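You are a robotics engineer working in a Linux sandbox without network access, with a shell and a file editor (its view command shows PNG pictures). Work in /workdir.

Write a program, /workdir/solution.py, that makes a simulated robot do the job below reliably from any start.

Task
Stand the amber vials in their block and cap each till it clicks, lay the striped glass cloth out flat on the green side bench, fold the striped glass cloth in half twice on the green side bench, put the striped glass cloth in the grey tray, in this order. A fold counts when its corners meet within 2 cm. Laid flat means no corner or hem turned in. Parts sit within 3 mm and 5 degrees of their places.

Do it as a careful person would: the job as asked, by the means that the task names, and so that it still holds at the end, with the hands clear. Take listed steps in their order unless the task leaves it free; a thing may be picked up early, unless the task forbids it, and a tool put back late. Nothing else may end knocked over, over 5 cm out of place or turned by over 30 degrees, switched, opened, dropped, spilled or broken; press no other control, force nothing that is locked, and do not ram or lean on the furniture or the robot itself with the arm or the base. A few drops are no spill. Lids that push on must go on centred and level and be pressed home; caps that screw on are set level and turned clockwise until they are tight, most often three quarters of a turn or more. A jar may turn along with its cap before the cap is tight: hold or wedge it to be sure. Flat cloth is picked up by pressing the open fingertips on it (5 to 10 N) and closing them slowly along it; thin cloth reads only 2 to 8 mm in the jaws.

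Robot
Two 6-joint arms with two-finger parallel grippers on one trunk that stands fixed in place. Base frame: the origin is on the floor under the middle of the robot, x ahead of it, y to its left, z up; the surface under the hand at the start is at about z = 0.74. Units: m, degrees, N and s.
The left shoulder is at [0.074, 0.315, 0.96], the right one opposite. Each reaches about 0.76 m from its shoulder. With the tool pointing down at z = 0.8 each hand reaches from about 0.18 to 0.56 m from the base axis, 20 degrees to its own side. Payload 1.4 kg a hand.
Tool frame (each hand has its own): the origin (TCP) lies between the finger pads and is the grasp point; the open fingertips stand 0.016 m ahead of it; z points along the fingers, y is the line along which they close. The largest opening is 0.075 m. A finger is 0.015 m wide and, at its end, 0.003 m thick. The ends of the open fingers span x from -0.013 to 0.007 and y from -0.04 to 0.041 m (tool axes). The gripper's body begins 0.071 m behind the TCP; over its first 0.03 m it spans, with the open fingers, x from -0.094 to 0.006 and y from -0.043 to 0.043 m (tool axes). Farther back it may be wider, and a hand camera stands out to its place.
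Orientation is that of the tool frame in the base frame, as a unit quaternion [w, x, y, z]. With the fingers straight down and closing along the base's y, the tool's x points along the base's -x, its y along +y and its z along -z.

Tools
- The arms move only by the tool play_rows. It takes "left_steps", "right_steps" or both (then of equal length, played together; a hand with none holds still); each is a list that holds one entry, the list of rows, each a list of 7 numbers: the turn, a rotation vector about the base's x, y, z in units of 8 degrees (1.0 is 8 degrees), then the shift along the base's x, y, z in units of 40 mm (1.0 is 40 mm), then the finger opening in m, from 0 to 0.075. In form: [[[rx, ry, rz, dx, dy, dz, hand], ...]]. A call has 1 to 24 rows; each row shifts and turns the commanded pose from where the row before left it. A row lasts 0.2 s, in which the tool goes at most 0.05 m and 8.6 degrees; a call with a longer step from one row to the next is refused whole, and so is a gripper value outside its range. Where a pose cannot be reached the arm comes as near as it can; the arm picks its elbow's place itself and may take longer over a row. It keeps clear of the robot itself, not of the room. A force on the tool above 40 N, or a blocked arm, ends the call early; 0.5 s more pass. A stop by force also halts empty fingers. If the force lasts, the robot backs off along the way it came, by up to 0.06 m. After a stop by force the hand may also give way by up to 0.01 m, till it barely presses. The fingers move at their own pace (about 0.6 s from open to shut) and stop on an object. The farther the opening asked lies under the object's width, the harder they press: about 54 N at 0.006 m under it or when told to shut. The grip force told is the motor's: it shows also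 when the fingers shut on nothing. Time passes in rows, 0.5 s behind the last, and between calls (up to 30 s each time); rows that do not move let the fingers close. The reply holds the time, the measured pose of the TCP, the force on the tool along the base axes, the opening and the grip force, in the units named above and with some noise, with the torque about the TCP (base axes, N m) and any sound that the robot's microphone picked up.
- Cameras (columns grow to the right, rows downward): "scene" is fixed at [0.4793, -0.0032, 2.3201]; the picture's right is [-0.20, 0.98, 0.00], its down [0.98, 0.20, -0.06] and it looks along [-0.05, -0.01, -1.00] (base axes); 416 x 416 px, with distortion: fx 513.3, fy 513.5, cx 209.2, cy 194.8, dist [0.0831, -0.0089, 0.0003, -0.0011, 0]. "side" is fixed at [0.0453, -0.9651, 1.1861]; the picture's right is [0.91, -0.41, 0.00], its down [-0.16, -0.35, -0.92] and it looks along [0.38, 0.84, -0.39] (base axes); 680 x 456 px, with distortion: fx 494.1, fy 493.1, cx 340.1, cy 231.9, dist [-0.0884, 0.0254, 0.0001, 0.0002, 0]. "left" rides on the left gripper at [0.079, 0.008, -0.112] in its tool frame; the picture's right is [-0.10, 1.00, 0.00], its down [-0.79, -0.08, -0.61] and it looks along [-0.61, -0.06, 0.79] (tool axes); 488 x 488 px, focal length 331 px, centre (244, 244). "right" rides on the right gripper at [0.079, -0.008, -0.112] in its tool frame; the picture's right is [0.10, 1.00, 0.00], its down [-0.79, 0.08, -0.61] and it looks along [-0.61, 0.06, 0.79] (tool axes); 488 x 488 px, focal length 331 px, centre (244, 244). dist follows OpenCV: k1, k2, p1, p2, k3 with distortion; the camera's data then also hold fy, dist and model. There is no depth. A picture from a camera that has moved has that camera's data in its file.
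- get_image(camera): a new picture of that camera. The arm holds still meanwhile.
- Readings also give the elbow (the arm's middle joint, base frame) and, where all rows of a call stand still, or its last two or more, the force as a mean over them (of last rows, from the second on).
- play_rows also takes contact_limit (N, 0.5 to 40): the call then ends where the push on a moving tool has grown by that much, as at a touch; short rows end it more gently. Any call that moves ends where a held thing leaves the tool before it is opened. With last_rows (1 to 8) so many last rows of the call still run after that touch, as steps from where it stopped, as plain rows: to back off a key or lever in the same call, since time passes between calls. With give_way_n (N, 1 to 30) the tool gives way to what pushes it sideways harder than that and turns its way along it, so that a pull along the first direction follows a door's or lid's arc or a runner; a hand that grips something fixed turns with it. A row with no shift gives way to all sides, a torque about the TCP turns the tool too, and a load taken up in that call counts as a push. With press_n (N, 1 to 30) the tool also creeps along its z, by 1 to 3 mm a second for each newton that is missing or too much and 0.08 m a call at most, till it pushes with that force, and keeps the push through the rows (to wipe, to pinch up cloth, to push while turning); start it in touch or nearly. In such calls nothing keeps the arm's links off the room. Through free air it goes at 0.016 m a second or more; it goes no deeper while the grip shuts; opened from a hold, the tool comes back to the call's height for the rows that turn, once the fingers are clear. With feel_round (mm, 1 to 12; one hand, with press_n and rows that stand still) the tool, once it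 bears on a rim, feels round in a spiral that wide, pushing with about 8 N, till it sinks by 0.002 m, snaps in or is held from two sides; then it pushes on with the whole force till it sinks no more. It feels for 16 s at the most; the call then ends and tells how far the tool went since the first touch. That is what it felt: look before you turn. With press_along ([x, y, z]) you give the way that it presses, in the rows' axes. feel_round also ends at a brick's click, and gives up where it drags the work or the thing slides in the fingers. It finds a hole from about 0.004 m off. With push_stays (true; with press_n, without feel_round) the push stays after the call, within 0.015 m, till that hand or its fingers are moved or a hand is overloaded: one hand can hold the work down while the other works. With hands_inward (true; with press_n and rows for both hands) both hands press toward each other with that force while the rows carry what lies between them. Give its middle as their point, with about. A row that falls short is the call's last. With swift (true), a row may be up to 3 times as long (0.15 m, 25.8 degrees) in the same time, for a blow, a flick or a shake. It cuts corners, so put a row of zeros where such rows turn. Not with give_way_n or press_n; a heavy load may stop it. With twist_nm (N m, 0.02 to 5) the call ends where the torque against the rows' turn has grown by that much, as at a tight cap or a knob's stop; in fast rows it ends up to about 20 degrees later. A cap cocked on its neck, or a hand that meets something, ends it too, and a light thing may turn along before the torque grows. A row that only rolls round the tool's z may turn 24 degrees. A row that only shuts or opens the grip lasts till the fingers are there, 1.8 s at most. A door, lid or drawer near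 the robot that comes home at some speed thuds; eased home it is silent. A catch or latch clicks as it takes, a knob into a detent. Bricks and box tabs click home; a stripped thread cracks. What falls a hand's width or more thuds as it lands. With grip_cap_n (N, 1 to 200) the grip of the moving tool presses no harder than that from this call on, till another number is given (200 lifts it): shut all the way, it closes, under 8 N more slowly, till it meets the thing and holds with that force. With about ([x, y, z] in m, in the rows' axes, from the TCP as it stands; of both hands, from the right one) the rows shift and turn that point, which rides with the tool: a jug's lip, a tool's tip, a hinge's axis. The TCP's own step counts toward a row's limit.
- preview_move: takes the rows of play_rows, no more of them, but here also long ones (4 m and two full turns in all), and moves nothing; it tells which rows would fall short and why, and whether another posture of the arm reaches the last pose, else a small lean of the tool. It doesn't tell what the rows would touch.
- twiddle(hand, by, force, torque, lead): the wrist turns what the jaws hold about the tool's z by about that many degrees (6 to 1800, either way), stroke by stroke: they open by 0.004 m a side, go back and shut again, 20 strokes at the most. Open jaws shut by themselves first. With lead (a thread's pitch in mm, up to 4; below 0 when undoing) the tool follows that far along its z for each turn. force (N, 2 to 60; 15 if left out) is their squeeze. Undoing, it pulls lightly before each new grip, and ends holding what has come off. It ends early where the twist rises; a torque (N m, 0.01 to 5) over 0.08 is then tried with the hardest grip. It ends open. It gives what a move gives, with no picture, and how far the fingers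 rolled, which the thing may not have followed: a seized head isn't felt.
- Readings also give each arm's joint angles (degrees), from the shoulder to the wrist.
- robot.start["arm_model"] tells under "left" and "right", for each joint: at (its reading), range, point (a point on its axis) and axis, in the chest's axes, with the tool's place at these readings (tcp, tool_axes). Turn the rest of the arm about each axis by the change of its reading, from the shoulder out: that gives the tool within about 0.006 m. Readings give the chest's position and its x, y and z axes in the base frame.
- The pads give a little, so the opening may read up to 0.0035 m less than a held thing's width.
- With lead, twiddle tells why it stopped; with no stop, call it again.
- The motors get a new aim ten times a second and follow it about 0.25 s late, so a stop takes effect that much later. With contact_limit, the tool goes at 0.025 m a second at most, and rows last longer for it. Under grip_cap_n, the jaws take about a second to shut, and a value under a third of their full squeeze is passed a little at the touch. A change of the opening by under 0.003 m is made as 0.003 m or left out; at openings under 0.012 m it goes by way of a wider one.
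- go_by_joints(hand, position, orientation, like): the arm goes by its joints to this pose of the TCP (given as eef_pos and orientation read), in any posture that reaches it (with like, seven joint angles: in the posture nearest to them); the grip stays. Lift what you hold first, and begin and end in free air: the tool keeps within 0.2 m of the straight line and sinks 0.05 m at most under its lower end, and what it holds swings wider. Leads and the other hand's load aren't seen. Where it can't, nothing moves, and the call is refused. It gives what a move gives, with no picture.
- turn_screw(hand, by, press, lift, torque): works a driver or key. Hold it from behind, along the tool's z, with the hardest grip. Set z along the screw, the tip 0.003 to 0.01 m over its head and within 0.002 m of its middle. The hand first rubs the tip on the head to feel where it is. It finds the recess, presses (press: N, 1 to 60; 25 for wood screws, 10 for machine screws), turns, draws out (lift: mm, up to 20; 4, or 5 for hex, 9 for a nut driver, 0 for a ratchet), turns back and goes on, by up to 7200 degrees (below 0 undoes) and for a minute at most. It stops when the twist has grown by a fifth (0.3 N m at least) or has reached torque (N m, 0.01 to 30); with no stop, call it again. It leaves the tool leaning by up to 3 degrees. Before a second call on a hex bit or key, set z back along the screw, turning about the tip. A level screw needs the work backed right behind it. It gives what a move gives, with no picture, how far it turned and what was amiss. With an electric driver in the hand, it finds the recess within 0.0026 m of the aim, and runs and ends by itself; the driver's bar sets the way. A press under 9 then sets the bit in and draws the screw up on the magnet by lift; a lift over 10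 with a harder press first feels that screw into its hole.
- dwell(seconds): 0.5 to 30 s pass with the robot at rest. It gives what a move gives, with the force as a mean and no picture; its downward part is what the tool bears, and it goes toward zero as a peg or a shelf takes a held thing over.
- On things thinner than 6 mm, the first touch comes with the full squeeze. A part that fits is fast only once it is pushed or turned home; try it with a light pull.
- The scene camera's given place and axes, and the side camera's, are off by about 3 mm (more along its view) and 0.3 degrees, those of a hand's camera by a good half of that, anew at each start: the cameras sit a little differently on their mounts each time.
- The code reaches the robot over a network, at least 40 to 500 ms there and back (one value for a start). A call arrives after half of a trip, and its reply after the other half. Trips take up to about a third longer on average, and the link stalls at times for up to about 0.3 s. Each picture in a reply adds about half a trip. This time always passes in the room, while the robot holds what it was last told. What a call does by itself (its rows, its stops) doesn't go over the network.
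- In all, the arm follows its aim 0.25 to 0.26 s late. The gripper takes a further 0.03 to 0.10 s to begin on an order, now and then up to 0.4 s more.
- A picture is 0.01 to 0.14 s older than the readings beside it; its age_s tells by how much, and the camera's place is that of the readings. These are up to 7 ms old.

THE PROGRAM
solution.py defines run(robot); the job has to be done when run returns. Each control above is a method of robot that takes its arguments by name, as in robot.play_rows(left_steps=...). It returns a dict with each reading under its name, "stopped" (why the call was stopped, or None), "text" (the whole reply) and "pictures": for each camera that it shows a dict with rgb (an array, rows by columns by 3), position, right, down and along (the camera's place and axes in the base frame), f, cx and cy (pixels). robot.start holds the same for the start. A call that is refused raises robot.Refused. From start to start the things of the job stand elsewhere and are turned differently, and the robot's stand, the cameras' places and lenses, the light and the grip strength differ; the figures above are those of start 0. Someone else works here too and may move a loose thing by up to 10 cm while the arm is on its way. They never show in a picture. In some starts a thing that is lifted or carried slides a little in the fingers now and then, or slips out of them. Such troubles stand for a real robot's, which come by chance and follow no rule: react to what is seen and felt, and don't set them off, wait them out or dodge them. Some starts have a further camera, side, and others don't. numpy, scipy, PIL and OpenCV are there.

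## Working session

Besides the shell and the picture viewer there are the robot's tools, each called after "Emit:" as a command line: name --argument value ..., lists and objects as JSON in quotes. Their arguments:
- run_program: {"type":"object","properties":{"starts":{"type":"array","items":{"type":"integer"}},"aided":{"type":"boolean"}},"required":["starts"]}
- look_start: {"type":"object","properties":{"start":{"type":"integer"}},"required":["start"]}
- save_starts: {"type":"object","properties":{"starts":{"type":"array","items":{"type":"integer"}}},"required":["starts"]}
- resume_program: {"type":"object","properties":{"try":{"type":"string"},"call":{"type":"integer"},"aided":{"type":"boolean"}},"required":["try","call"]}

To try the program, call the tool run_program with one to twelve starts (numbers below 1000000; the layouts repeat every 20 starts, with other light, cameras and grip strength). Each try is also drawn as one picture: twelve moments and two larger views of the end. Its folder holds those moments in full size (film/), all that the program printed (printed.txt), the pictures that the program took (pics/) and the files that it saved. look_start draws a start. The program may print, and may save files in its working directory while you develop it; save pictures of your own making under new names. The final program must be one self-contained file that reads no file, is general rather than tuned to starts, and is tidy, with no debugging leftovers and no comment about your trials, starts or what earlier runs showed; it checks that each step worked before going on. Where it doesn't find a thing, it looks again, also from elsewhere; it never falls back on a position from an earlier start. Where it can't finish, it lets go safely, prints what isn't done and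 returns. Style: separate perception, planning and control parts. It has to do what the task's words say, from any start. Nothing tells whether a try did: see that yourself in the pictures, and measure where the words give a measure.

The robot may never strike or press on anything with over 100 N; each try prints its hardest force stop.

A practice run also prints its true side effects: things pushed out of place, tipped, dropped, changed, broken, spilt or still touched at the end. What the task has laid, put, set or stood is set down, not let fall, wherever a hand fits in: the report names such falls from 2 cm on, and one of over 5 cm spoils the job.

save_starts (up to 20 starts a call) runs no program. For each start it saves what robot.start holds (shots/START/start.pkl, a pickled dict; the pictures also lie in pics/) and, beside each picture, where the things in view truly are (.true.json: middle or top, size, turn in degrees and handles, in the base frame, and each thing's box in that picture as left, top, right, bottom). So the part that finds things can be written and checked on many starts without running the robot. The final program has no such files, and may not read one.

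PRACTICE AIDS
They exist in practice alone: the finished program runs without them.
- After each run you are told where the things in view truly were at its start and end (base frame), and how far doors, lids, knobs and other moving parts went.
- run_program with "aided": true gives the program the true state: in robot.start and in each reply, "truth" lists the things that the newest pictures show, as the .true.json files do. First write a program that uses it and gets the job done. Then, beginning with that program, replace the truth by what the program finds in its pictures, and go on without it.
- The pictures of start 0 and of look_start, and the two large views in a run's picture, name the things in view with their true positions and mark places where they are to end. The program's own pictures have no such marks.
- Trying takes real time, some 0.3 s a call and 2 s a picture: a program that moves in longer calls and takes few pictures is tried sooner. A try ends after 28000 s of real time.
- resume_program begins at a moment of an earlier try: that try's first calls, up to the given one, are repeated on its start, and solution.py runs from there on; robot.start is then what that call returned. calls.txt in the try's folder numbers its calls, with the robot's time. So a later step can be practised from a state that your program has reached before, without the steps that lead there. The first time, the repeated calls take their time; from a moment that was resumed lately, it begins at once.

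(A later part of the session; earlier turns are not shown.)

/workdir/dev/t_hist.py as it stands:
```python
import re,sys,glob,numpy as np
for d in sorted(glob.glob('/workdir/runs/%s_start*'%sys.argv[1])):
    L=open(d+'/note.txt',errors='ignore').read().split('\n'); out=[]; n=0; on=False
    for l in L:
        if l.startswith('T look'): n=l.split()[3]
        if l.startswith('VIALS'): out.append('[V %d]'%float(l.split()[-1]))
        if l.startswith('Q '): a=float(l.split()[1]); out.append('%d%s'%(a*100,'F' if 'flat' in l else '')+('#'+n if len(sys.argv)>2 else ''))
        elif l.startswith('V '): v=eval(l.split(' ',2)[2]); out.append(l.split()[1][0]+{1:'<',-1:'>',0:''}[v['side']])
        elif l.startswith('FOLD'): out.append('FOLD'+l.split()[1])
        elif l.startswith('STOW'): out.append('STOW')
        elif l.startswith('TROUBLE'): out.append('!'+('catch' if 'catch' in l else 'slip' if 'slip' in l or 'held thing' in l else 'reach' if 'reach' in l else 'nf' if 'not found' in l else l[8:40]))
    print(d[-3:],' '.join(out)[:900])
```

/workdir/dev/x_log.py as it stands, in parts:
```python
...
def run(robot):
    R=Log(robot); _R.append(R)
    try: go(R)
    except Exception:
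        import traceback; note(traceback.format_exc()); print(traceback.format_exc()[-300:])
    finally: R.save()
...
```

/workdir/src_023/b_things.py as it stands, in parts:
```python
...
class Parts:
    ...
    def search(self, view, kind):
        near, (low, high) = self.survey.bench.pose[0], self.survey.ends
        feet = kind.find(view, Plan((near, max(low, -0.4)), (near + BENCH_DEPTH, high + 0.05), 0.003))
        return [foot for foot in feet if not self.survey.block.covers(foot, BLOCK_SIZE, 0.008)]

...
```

```bash
cd /workdir; python3 - <<'E'
import subprocess,re,numpy as np
o=subprocess.run('python3 dev/t_f2.py 026 AGAIN STOW',shell=True,capture_output=True,text=True).stdout.split('\n')
for i in range(0,len(o)-2,3):
    g=lambda s:{k:np.array(eval(v)) for k,v in re.findall(r'(\d-\d):(\[[-\d,]+\])',s)}
    b,a=g(o[i+1]),g(o[i+2]); m=re.search(r'up (\[\[.*\]\])',o[i+1])
    print(re.sub('lean3 25|under|roll','',o[i])[:75],'| b',b['0-3'][:2],b['1-2'][:2],'a',a['0-3'][:2],a['1-2'][:2],'z',np.array(eval(m.group(1)))[:,2] if m else '')
E
ls runs/026_start258 | tr '\n' ' ' | cut -c1-2500
```

```text
208 #427 AGAIN  56  0.016 stay 1 .0 [[2.0]] | b [ 42 -10] [-21  -7] a [38 20] [  6 -18] z [-247 -215 -217 -247]
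208 #457 AGAIN  56  0.016 stay 0 .0 [[2.4]] | b [38 20] [  6 -18] a [-29 -10] [ -1 -20] z [-271 -206 -218 -271]
208 #480 AGAIN  56  0.008 stay 0 .0 [[14.6], '!the cloth slipped out of the | b [-29 -10] [ -1 -20] a [-29 -10] [  1 -20] z 
208 #513 STOW  56  0.016 stay 1 .0 [[2.0]] | b [-29 -10] [  1 -20] a [ 74 -20] [-14 -28] z [-249 -218 -229 -250]
216 #387 AGAIN  42  0.016 stay 0 .0 [[2.4]] | b [  4 -22] [  32 -129] a [-31 -12] [ -14 -120] z [-191 -263 -263 -205]
216 #416 AGAIN  42  0.008 stay 0 .0 [[2.4]] | b [-31 -12] [ -14 -120] a [-16   0] [  12 -130] z [-227 -264 -264 -218]
216 #444 AGAIN  42  0.008 stay 1 .0 [[2.1]] | b [-16   0] [  12 -130] a [ 3 -6] [ 15 -60] z [-226 -248 -247 -218]
216 #471 STOW  42  0.016 stay 0 .0 [[27.0], '!the cloth slipped out of the  | b [ 3 -6] [ 15 -60] a [ 3 -6] [ 15 -60] z 
216 #504 STOW  42  0.016 stay 0 .0 [[2.4]] | b [ 3 -6] [ 15 -60] a [-2 -2] [-64 116] z [-209 -264 -264 -207]
218 #707 AGAIN  56  0.008 stay 0 .0 [[3.1]] | b [16 33] [-15  12] a [54 -7] [-17   7] z [-207 -226 -210 -199]
218 #737 AGAIN  42  0.016 stay 1 .0 [[3.1]] | b [54 -7] [-17   7] a [ 52 -26] [-47 -14] z [-201 -226 -208 -209]
218 #765 AGAIN  42  0.008 stay 0 .0 [[3.4]] | b [ 52 -26] [-47 -14] a [ 50 -23] [-53 -18] z [-192 -218 -203 -202]
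218 #796 STOW  56  0.016 stay 0 .0 [[3.4]] | b [ 50 -23] [-53 -18] a [-18 -34] [34 20] z [-188 -217 -198 -199]
230 #265 AGAIN  56  0.008 stay 1 .0 [[2.6]] | b [-27 -53] [  3 -10] a [-40  27] [5 0] z [-229 -250 -250 -215]
230 #295 AGAIN  42  0.016 stay 0 .0 [[2.6]] | b [-40  27] [5 0] a [-64  41] [10 -4] z [-214 -264 -268 -198]
230 #326 AGAIN  42  0.016 stay 1 .0 [[3.0]] | b [-64  41] [10 -4] a [-41   9] [14 -7] z [-209 -244 -247 -204]
230 #358 STOW  42  0.016 stay 1 .0 [[3.0]] | b [-41   9] [14 -7] a [13 53] [-67   9] z [-211 -246 -250 -197]
238 #286 AGAIN  56  0.008 stay 1 .0 [[2.8]] | b [19  0] [-70  -1] a [34 -4] [-68  36] z [-220 -247 -208 -207]
238 #314 AGAIN  56  0.016 stay 1 .0 [[2.8]] | b [34 -4] [-68  36] a [48 -8] [-49  34] z [-208 -238 -201 -201]
238 #344 AGAIN  56  0.016 stay 1 .0 [[3.2]] | b [48 -8] [-49  34] a [48 -9] [-44  30] z [-210 -242 -209 -204]
238 #376 STOW  42  0.016 stay 0 .0 [[3.2]] | b [48 -9] [-44  30] a [ -1 -52] [33 43] z [-193 -230 -189 -192]
248 #677 AGAIN  42  0.016 stay 0 .0 [[24.6], '!the cloth slipped out of the | b [ 50 -14] [-35  75] a [ 50 -13] [-37  74] z 
248 #698 AGAIN  56  0.008 stay 0 .0 [[0.0], '!the fingers did not catch the | b [ 50 -13] [-37  74] a [ 50 -13] [-37  74] z 
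248 #719 AGAIN  42  0.008 stay 1 .0 [[0.0], '!the fingers did not catch the | b [ 50 -13] [-37  74] a [ 50 -13] [-37  74] z 
248 #745 STOW  42  0.008 stay 1 .0 [[0.0], '!the fingers did not catch the  | b [ 50 -13] [-37  74] a [ 52 -12] [-35  71] z 
248 #776 STOW  42  0.008 stay 0 .0 [[2.1]] | b [ 52 -12] [-35  71] a [  47 -108] [-74 -24] z [-265 -198 -252 -266]
250 #430 AGAIN  56  0.008 stay 0 .0 [[12.2]] | b [ 22 -20] [ 10 -31] a [-16   8] [-16 -46] z [-246 -270 -268 -238]
250 #459 AGAIN  56  0.008 stay 1 .0 [[2.2]] | b [-16   8] [-16 -46] a [13 -7] [-48 -36] z [-216 -256 -256 -229]
258 #393 AGAIN  42  0.016 stay 1 .0 [[4.6]] | b [-1 -5] [-3 -4] a [ 7 -7] [-1 -4] z [-223 -227 -231 -218]
258 #415 AGAIN  56  0.008 stay 0 .0 [[31.2], '!the cloth slipped out of the | b [ 7 -7] [-1 -4] a [ 7 -7] [-1 -4] z 
258 #437 AGAIN  56  0.016 stay 0 .0 [[27.0], '!the cloth slipped out of the | b [ 7 -7] [-1 -4] a [ 7 -7] [-1 -4] z 
258 #462 STOW  42  0.008 stay 0 .0 [[19.4], '!the cloth slipped out of the  | b [ 7 -7] [-1 -4] a [ 7 -7] [-1 -4] z 
258 #493 STOW  42  0.016 stay 1 .0 [[4.6]] | b [ 7 -7] [-1 -4] a [-5 61] [-1  4] z [-220 -224 -227 -214]
270 #484 AGAIN  56  0.016 stay 1 .0 [[15.8]] | b [-28 -23] [ -9 -38] a [-30 -11] [-44 -70] z [-209 -249 -249 -227]
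270 #513 AGAIN  42  0.008 stay 0 .0 [[2.2]] | b [-30 -11] [-44 -70] a [-28 -16] [ -72 -104] z [-202 -265 -271 -227]
270 #544 AGAIN  42  0.008 stay 0 .0 [[8.0]] | b [-28 -16] [ -72 -104] a [-18 -21] [-47 -83] z [-220 -263 -267 -248]
270 #577 STOW  42  0.016 stay 1 .0 [[10.5]] | b [-18 -21] [-47 -83] a [-28  16] [-116  -19] z [-213 -237 -251 -237]
276 #459 AGAIN  42  0.008 stay 0 .0 [[4.1]] | b [ -7 -50] [ -1 -14] a [-50 -37] [-12 -15] z [-191 -215 -212 -205]
276 #489 AGAIN  56  0.016 stay 1 .0 [[4.2]] | b [-50 -37] [-12 -15] a [-59 -38] [-20  -3] z [-194 -219 -220 -212]
276 #519 AGAIN  56  0.016 stay 1 .0 [[4.1]] | b [-59 -38] [-20  -3] a [-25 -54] [-26 -27] z [-191 -221 -218 -209]
276 #551 STOW  42  0.016 stay 1 .0 [[4.5]] | b [-25 -54] [-26 -27] a [-57  12] [ 0 19] z [-182 -200 -212 -207]
278 #409 AGAIN  56  0.016 stay 1 .0 [[18.5], '!the cloth slipped out of the | b [ 21 -19] [-58 -30] a [ 21 -19] [-58 -30] z 
278 #438 AGAIN  56  0.016 stay 1 .0 [[2.1]] | b [ 21 -19] [-58 -30] a [-47   2] [-48 -43] z [-197 -248 -242 -227]
278 #467 AGAIN  56  0.016 stay 1 .0 [[2.4]] | b [-47   2] [-48 -43] a [-49  -8] [-20  -2] z [-189 -249 -243 -216]
278 #499 STOW  42  0.016 stay 1 .0 [[3.5]] | b [-49  -8] [-20  -2] a [-10  66] [-80 -99] z [-181 -247 -242 -202]
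calls.txt film film.png log.pkl looks.pkl m0047.jpg m0069.jpg m0096.jpg m0120.jpg m0147.jpg m0174.jpg m0201.jpg m0215.jpg m0229.jpg m0256.jpg m0271.jpg m0285.jpg m0309.jpg m0324.jpg m0338.jpg m0363.jpg m0393.jpg m0415.jpg m0437.jpg m0462.jpg m0493.jpg note.txt pics printed.txt s185_up_right.png s186_up_side.png s240_up_right.png s241_up_side.png s293_up_right.png s294_up_side.png s346_up_right.png s347_up_side.png s351_laid_right.png s352_laid_side.png s371_under_right.png s372_under_side.png s376_up_right.png s377_up_side.png s381_laid_right.png s382_laid_side.png s399_under_right.png s400_under_side.png s421_under_right.png s422_under_side.png s446_under_right.png s447_under_side.png s470_under_right.png s471_under_side.png s475_up_right.png s476_up_side.png s478_carried_right.png s479_carried_side.png s481_laid_right.png s482_laid_side.png s493_stowed_side.png s508_end_side.png solution.py 
```

```bash
cd /workdir; cat dev/grid.py; cd runs/026_start258; python3 ../../dev/grid.py 4 400 m0174.jpg m0338.jpg m0363.jpg m0393.jpg s346_up_right.png s351_laid_right.png s371_under_right.png s376_up_right.png s347_up_side.png s372_under_side.png s377_up_side.png s482_laid_side.png
```

```text
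# grid.py cols size file... -> dev/m0.png
import sys,cv2,numpy as np,os
cols,size=int(sys.argv[1]),int(sys.argv[2]); ims=[]
for f in sys.argv[3:]:
    im=cv2.imread(f)
    if im.shape[0]!=im.shape[1]: im=im[60:420,200:560]
    im=cv2.resize(im,(size,size),interpolation=cv2.INTER_AREA if size<im.shape[0] else cv2.INTER_CUBIC); cv2.putText(im,f.split('start')[-1][:-4],(4,16),0,.5,(0,255,255),1); ims.append(im)
ims+=[np.zeros_like(ims[0])]*(-len(ims)%cols)
cv2.imwrite('/workdir/dev/m0.png',np.vstack([np.hstack(ims[i:i+cols]) for i in range(0,len(ims),cols)]))
```

View /workdir/dev/m0.png

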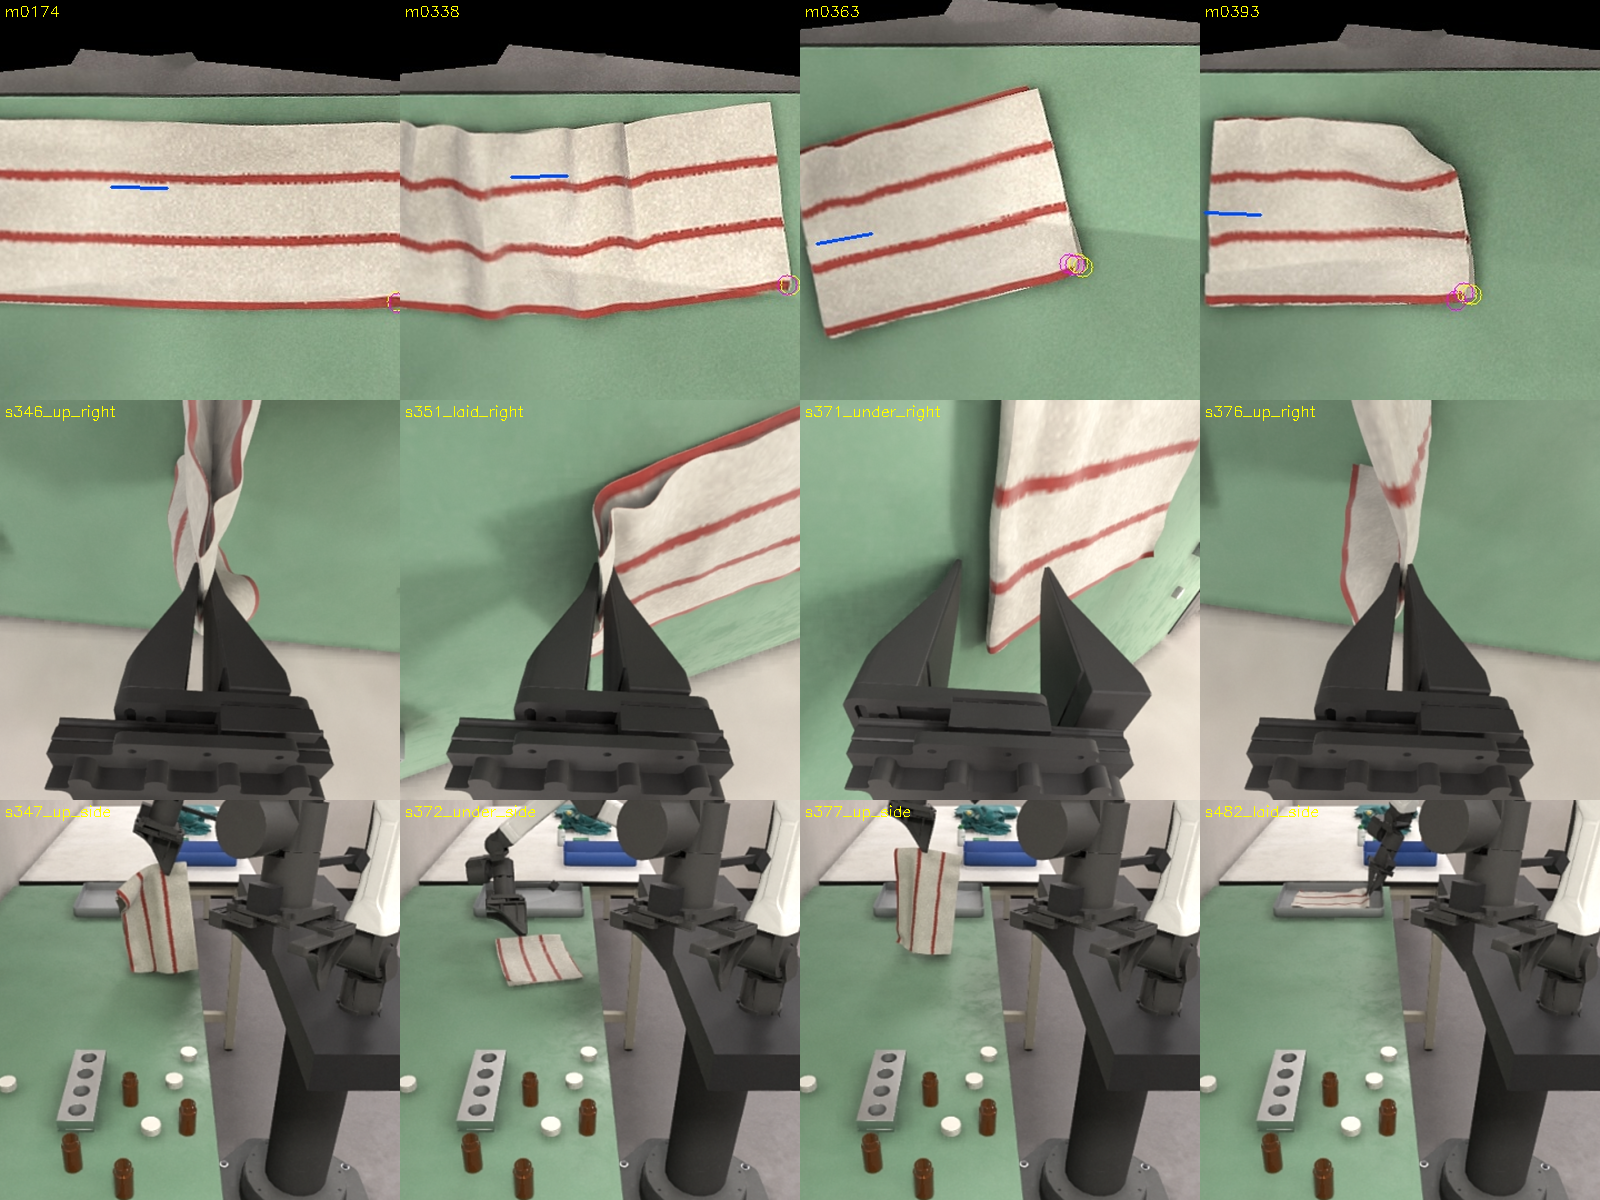

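```bash
cd /workdir; cat dev/pick.py; python3 dev/t_hist.py 026 1 | sed 's/FOLD1.*//' | cut -c1-330
```

```text
# pick.py RUN cols scale x0 x1 y0 y1 start:n ... -> crops of mosaics
import sys,glob,cv2,numpy as np
run,cols,k=sys.argv[1],int(sys.argv[2]),float(sys.argv[3]); x0,x1,y0,y1=map(int,sys.argv[4:8]); ims=[]
for a in sys.argv[8:]:
    s,n=a.split(':'); im=cv2.imread('/workdir/runs/%s_start%s/m%04d.jpg'%(run,s,int(n)))[y0:y1,x0:x1]
    im=cv2.resize(im,None,fx=k,fy=k,interpolation=cv2.INTER_AREA if k<1 else cv2.INTER_CUBIC); cv2.putText(im,a,(4,16),0,.55,(0,255,255),2); ims.append(im)
ims+=[np.zeros_like(ims[0])]*(-len(ims)%cols)
cv2.imwrite('/workdir/dev/m0.png',np.vstack([np.hstack(ims[i:i+cols]) for i in range(0,len(ims),cols)]))
208 26#48 h 53#70 e< 65#101 e> !catch 64#121 e> 98#148 e< 99#175 !spread  
216 25#50 h 45#72 p 56#102 e> 98#128 e< 100F#155 
218 26#47 h 30#69 p 55#96 e> 88#123 e< !slip 35#148 p 45#175 p 43#199 h 28#222 p 49#248 p 47#273 h 37#296 p 44#323 p 43#348 h 35#375 p 46#404 e> 91#434 e< !slip 90#456 !spread  
230 25#49 h 48#76 e> 74#106 e< !catch 73#127 e> 71#156 e< 97F#186 
238 27#47 h 32#71 p 65#99 e> 90#124 e< !slip 91#147 e< 96#175 e< 95#201 !spread  
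248 26#50 h !catch 27#67 h 28#91 p 56#120 e> !slip 37#150 p !reach 37#165 p !reach 40#187 p !catch 41#218 p !catch 38#242 p !reach 38#260 p !reach 41#284 p !slip 40#315 p 53#342 e> 91#371 e> 98#398 e> 96#426 !spread  
250 25#49 h 33#74 p 53#100 e> 95#129 e< 98F#157 
258 27#47 h 31#69 p 56#96 p 56#120 e> 97F#147 
268 26#52 h 51#74 e> 73#101 e< 95#129 e> 96#157 e> 95#185 !spread  
270 25#49 h 42#84 p !catch 42#113 p !catch 31#138 p 57#163 p 53#188 e> 95#216 e< 97F#243 
276 25#49 h 36#72 p 56#104 e> 86#128 e< 97#156 e> 95#183 e< 97#210 !spread  
278 27#47 h 33#69 p !catch 34#90 p 40#118 e> 86#144 e< 98F#171 
```

```bash
cd /workdir; python3 dev/pick.py 026 4 0.66 20 630 20 480 208:148 208:175 218:123 218:434 238:124 238:175 238:201 248:371 248:398 248:426 268:129 268:157 268:185 276:128 276:156 276:210
```

```text
(no output)
```

View /workdir/dev/m0.png

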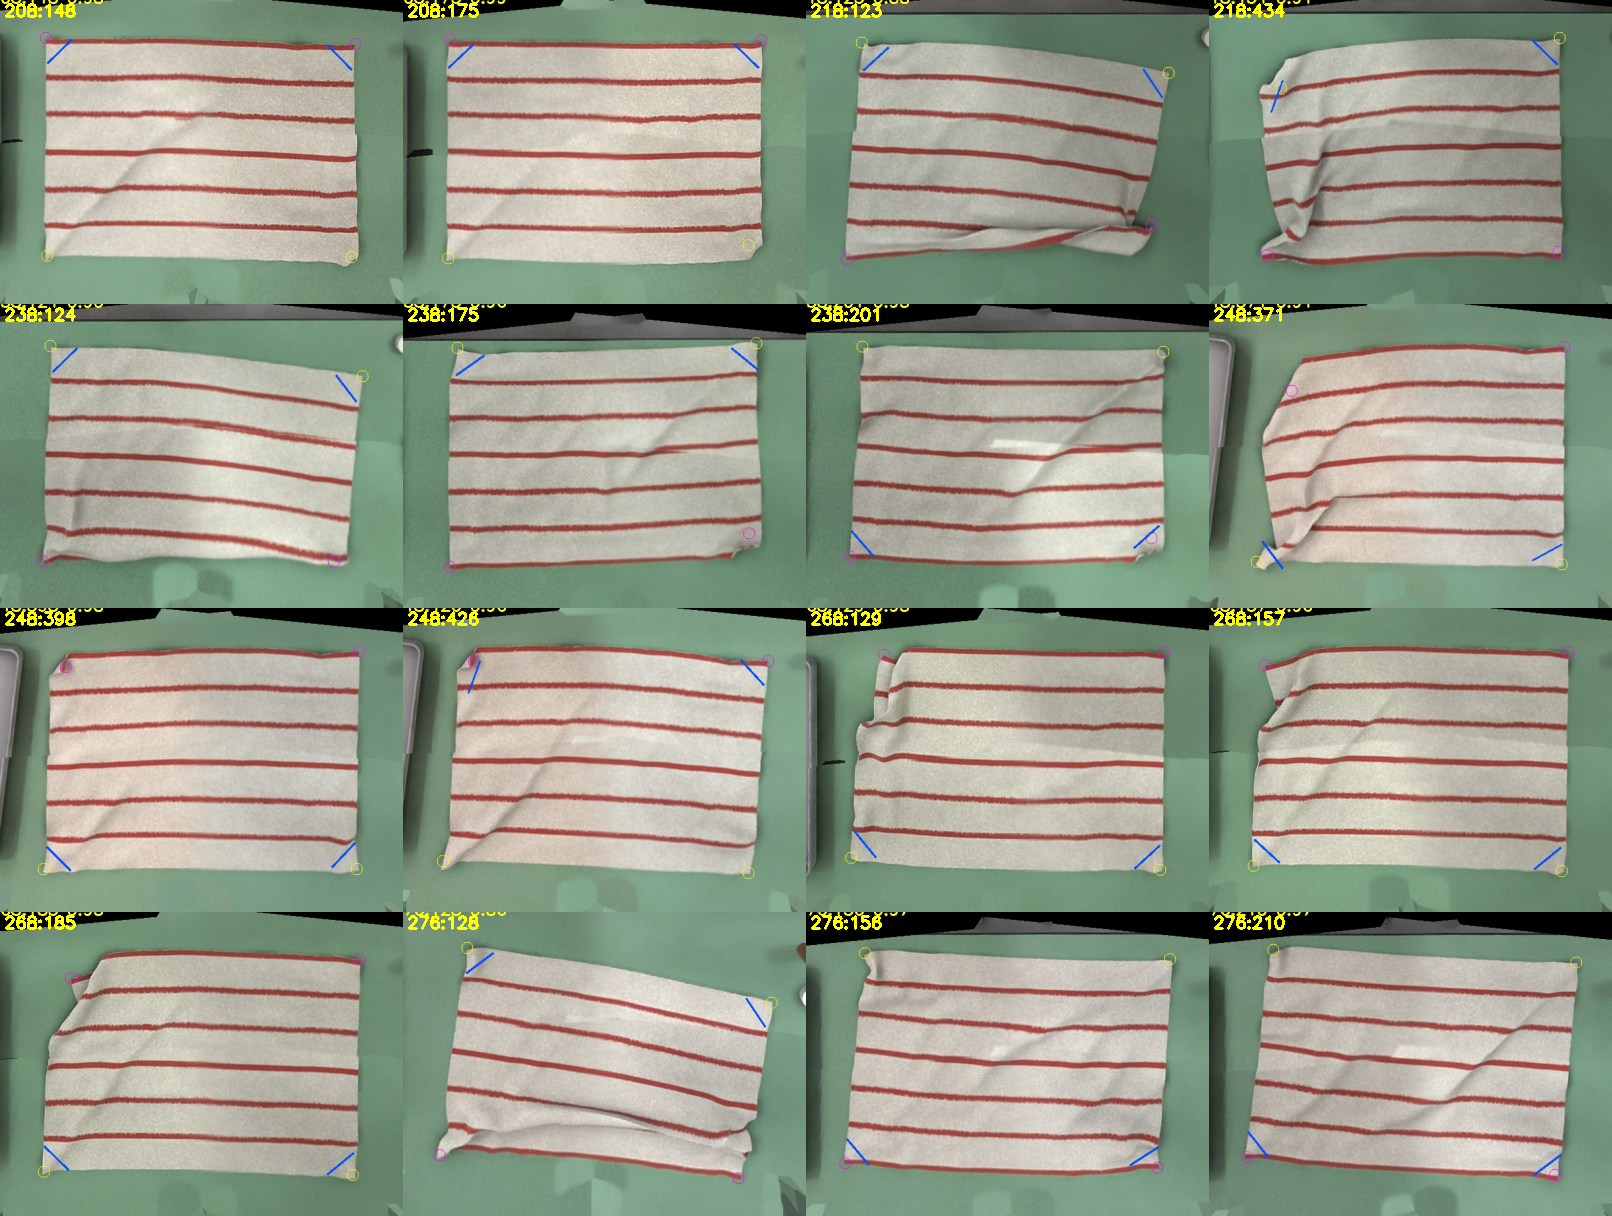

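```bash
cd /workdir; cat dev/t_ear.py; python3 dev/t_ear.py 026 | cut -c1-420; cat dev/zoom.py
```

```text
import re,sys,glob,numpy as np
def C(l): return np.array(eval(re.search(r'\[\[.*\]\]',l).group(0)),float)
def inset(c):
    d=lambda i,j:np.linalg.norm((c[i]-c[j])[:2]); s={0:1,1:0,2:3,3:2}; l={0:3,3:0,1:2,2:1}; g={0:2,2:0,1:3,3:1}
    return np.array([min(581-d(i,g[i]),1.4*(332-d(i,s[i]))+8,1.4*(472-d(i,l[i]))+8) for i in range(4)])
for run in sys.argv[1:]:
  for d in sorted(glob.glob('/workdir/runs/%s_start*'%run)):
    L=open(d+'/note.txt',errors='ignore').read().split('\n'); S=[]; act=None
    for i,l in enumerate(L):
        if l.startswith('T look') and '[[' in l: S.append(dict(c=C(l),n=l.split()[3],a=0,act='',op='',bad=''))
        elif S and l.startswith('Q '): S[-1]['a']=float(l.split()[1])
        elif S and l.startswith('V '): v=eval(l.split(' ',2)[2]); S[-1]['act']=l.split()[1][0]+{1:'<',-1:'>',0:''}[v['side']]
        elif S and l.startswith('  lifted'): S[-1]['op']=[round(float(x)*1e3,1) for x in re.findall(r'0\.\d+',l)]
        elif S and l.startswith('TROUBLE'): S[-1]['bad']='!'
    out=[]
    for a,b in zip(S,S[1:]):
        if a['a']>.9 and b['a']>.9 and a['act'].startswith('e') and not a['bad']:
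            ia,ib=inset(a['c']),inset(b['c']); x=a['c'][:,0]; held=(x<np.median(x))==(a['act']=='e<')
            for k in range(4):
                if max(ia[k],ib[k])>22: out.append('#%s c%d %s %d>%d'%(a['n'],k,'HELD%.1f'%a['op'][int(a['c'][k,1]<a['c'][:,1].mean())] if held[k] else 'free'+a['act'][1],ia[k],ib[k]))
    if out: print(d[-12:],'; '.join(out))
026_start208 #148 c1 free< 11>31
026_start238 #147 c2 HELD3.8 23>6; #147 c3 free< 43>30; #175 c1 HELD1.8 7>26; #175 c3 free< 30>27
026_start248 #371 c3 free> 83>41; #398 c3 free> 41>44
026_start268 #129 c3 free> 35>24; #157 c3 free> 24>54
026_start270 #216 c3 free< 28>13
026_start276 #183 c1 HELD2.4 3>25
# zoom.py RUN cols half_mm start:n:corner ...   corner crops from the mosaics
import sys,glob,cv2,numpy as np,pickle
run,cols,half=sys.argv[1],int(sys.argv[2]),int(sys.argv[3]); ims=[]
for a in sys.argv[4:]:
    s,n,c=a.split(':'); im=cv2.imread('/workdir/runs/%s_start%s/m%04d.jpg'%(run,s,int(n)))
    x={'l':100,'r':545}[c[1]]; y={'t':95,'b':405}[c[0]]
    im=cv2.copyMakeBorder(im,half,half,half,half,cv2.BORDER_CONSTANT)[y:y+2*half,x:x+2*half]; im=cv2.resize(im,(390,390),interpolation=cv2.INTER_CUBIC); cv2.putText(im,a,(4,20),0,.7,(0,255,255),2); ims.append(im)
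ims+=[np.zeros_like(ims[0])]*(-len(ims)%cols)
cv2.imwrite('/workdir/dev/m0.png',np.vstack([np.hstack(ims[i:i+cols]) for i in range(0,len(ims),cols)]))
```

```bash
cd /workdir; ls; ls src dev; wc -l src/*
```

```text
__pycache__
dev
pics
runs
shots
solution.py
src
src_018
src_020
src_022
src_023
start0
dev:
alt.py
cal.pkl
cal.py
cal_true.pkl
crop.py
dry.py
e1.py
e10.py
e11.py
e12.py
e13.py
e14.py
e15.py
e16.py
e17.py
e18.py
e2.py
e3.py
e4.py
e5.py
e6.py
e7.py
e8.py
e9.py
ed.py
grid.py
k0.py
keep.py
ld.py
lib.py
looks.py
looks_018.pkl
m0.png
m1.png
m2.png
m3.png
m4.png
maps.py
maps_020.pkl
mk.sh
mo.py
mont.py
old_ctrl.py
pic.py
pick.py
pnp.pkl
rp.py
sheet.py
sides.py
spheres.pkl
t_b.py
t_b2.py
t_body.py
t_body2.py
t_c.py
t_clear.py
t_col.py
t_cor.py
t_cor2.py
t_cross.py
t_cross2.py
t_cross3.py
t_d.py
t_diag.py
t_e.py
t_ear.py
t_edge.py
t_f.py
t_f2.py
t_fit.py
t_fold.py
t_g.py
t_g2.py
t_h.py
t_hang.py
t_heap.py
t_hist.py
t_hung.py
t_j.py
t_k.py
t_k2.py
t_lag.py
t_lay.py
t_lay2.py
t_look.py
t_m.py
t_map.py
t_o.py
t_p.py
t_pair.py
t_pair2.py
t_pinch.py
t_pnp.py
t_pol.py
t_pol2.py
t_probe.py
t_probe2.py
t_probe3.py
t_probe4.py
t_probe5.py
t_r2.py
t_room.py
t_room2.py
t_s.py
t_seam.py
t_seam2.py
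t_seam3.py
t_seam4.py
t_stiff.py
t_str.py
t_tail.py
t_tip.py
t_v.py
t_v2.py
t_w.py
t_z.py
t_z2.py
tickets
v.png
x_cloth.py
x_core.py
x_log.py
zoom.py

src:
a_geom.py
b_cam.py
b_survey.py
b_things.py
b_ucloth.py
c_plan.py
c_uplan.py
d_ctrl.py
d_ucloth.py
e_job.py
e_ucloth.py
   213 src/a_geom.py
   165 src/b_cam.py
   220 src/b_survey.py
   146 src/b_things.py
   210 src/b_ucloth.py
   152 src/c_plan.py
   205 src/c_uplan.py
   165 src/d_ctrl.py
   147 src/d_ucloth.py
   373 src/e_job.py
   348 src/e_ucloth.py
  2344 total
```

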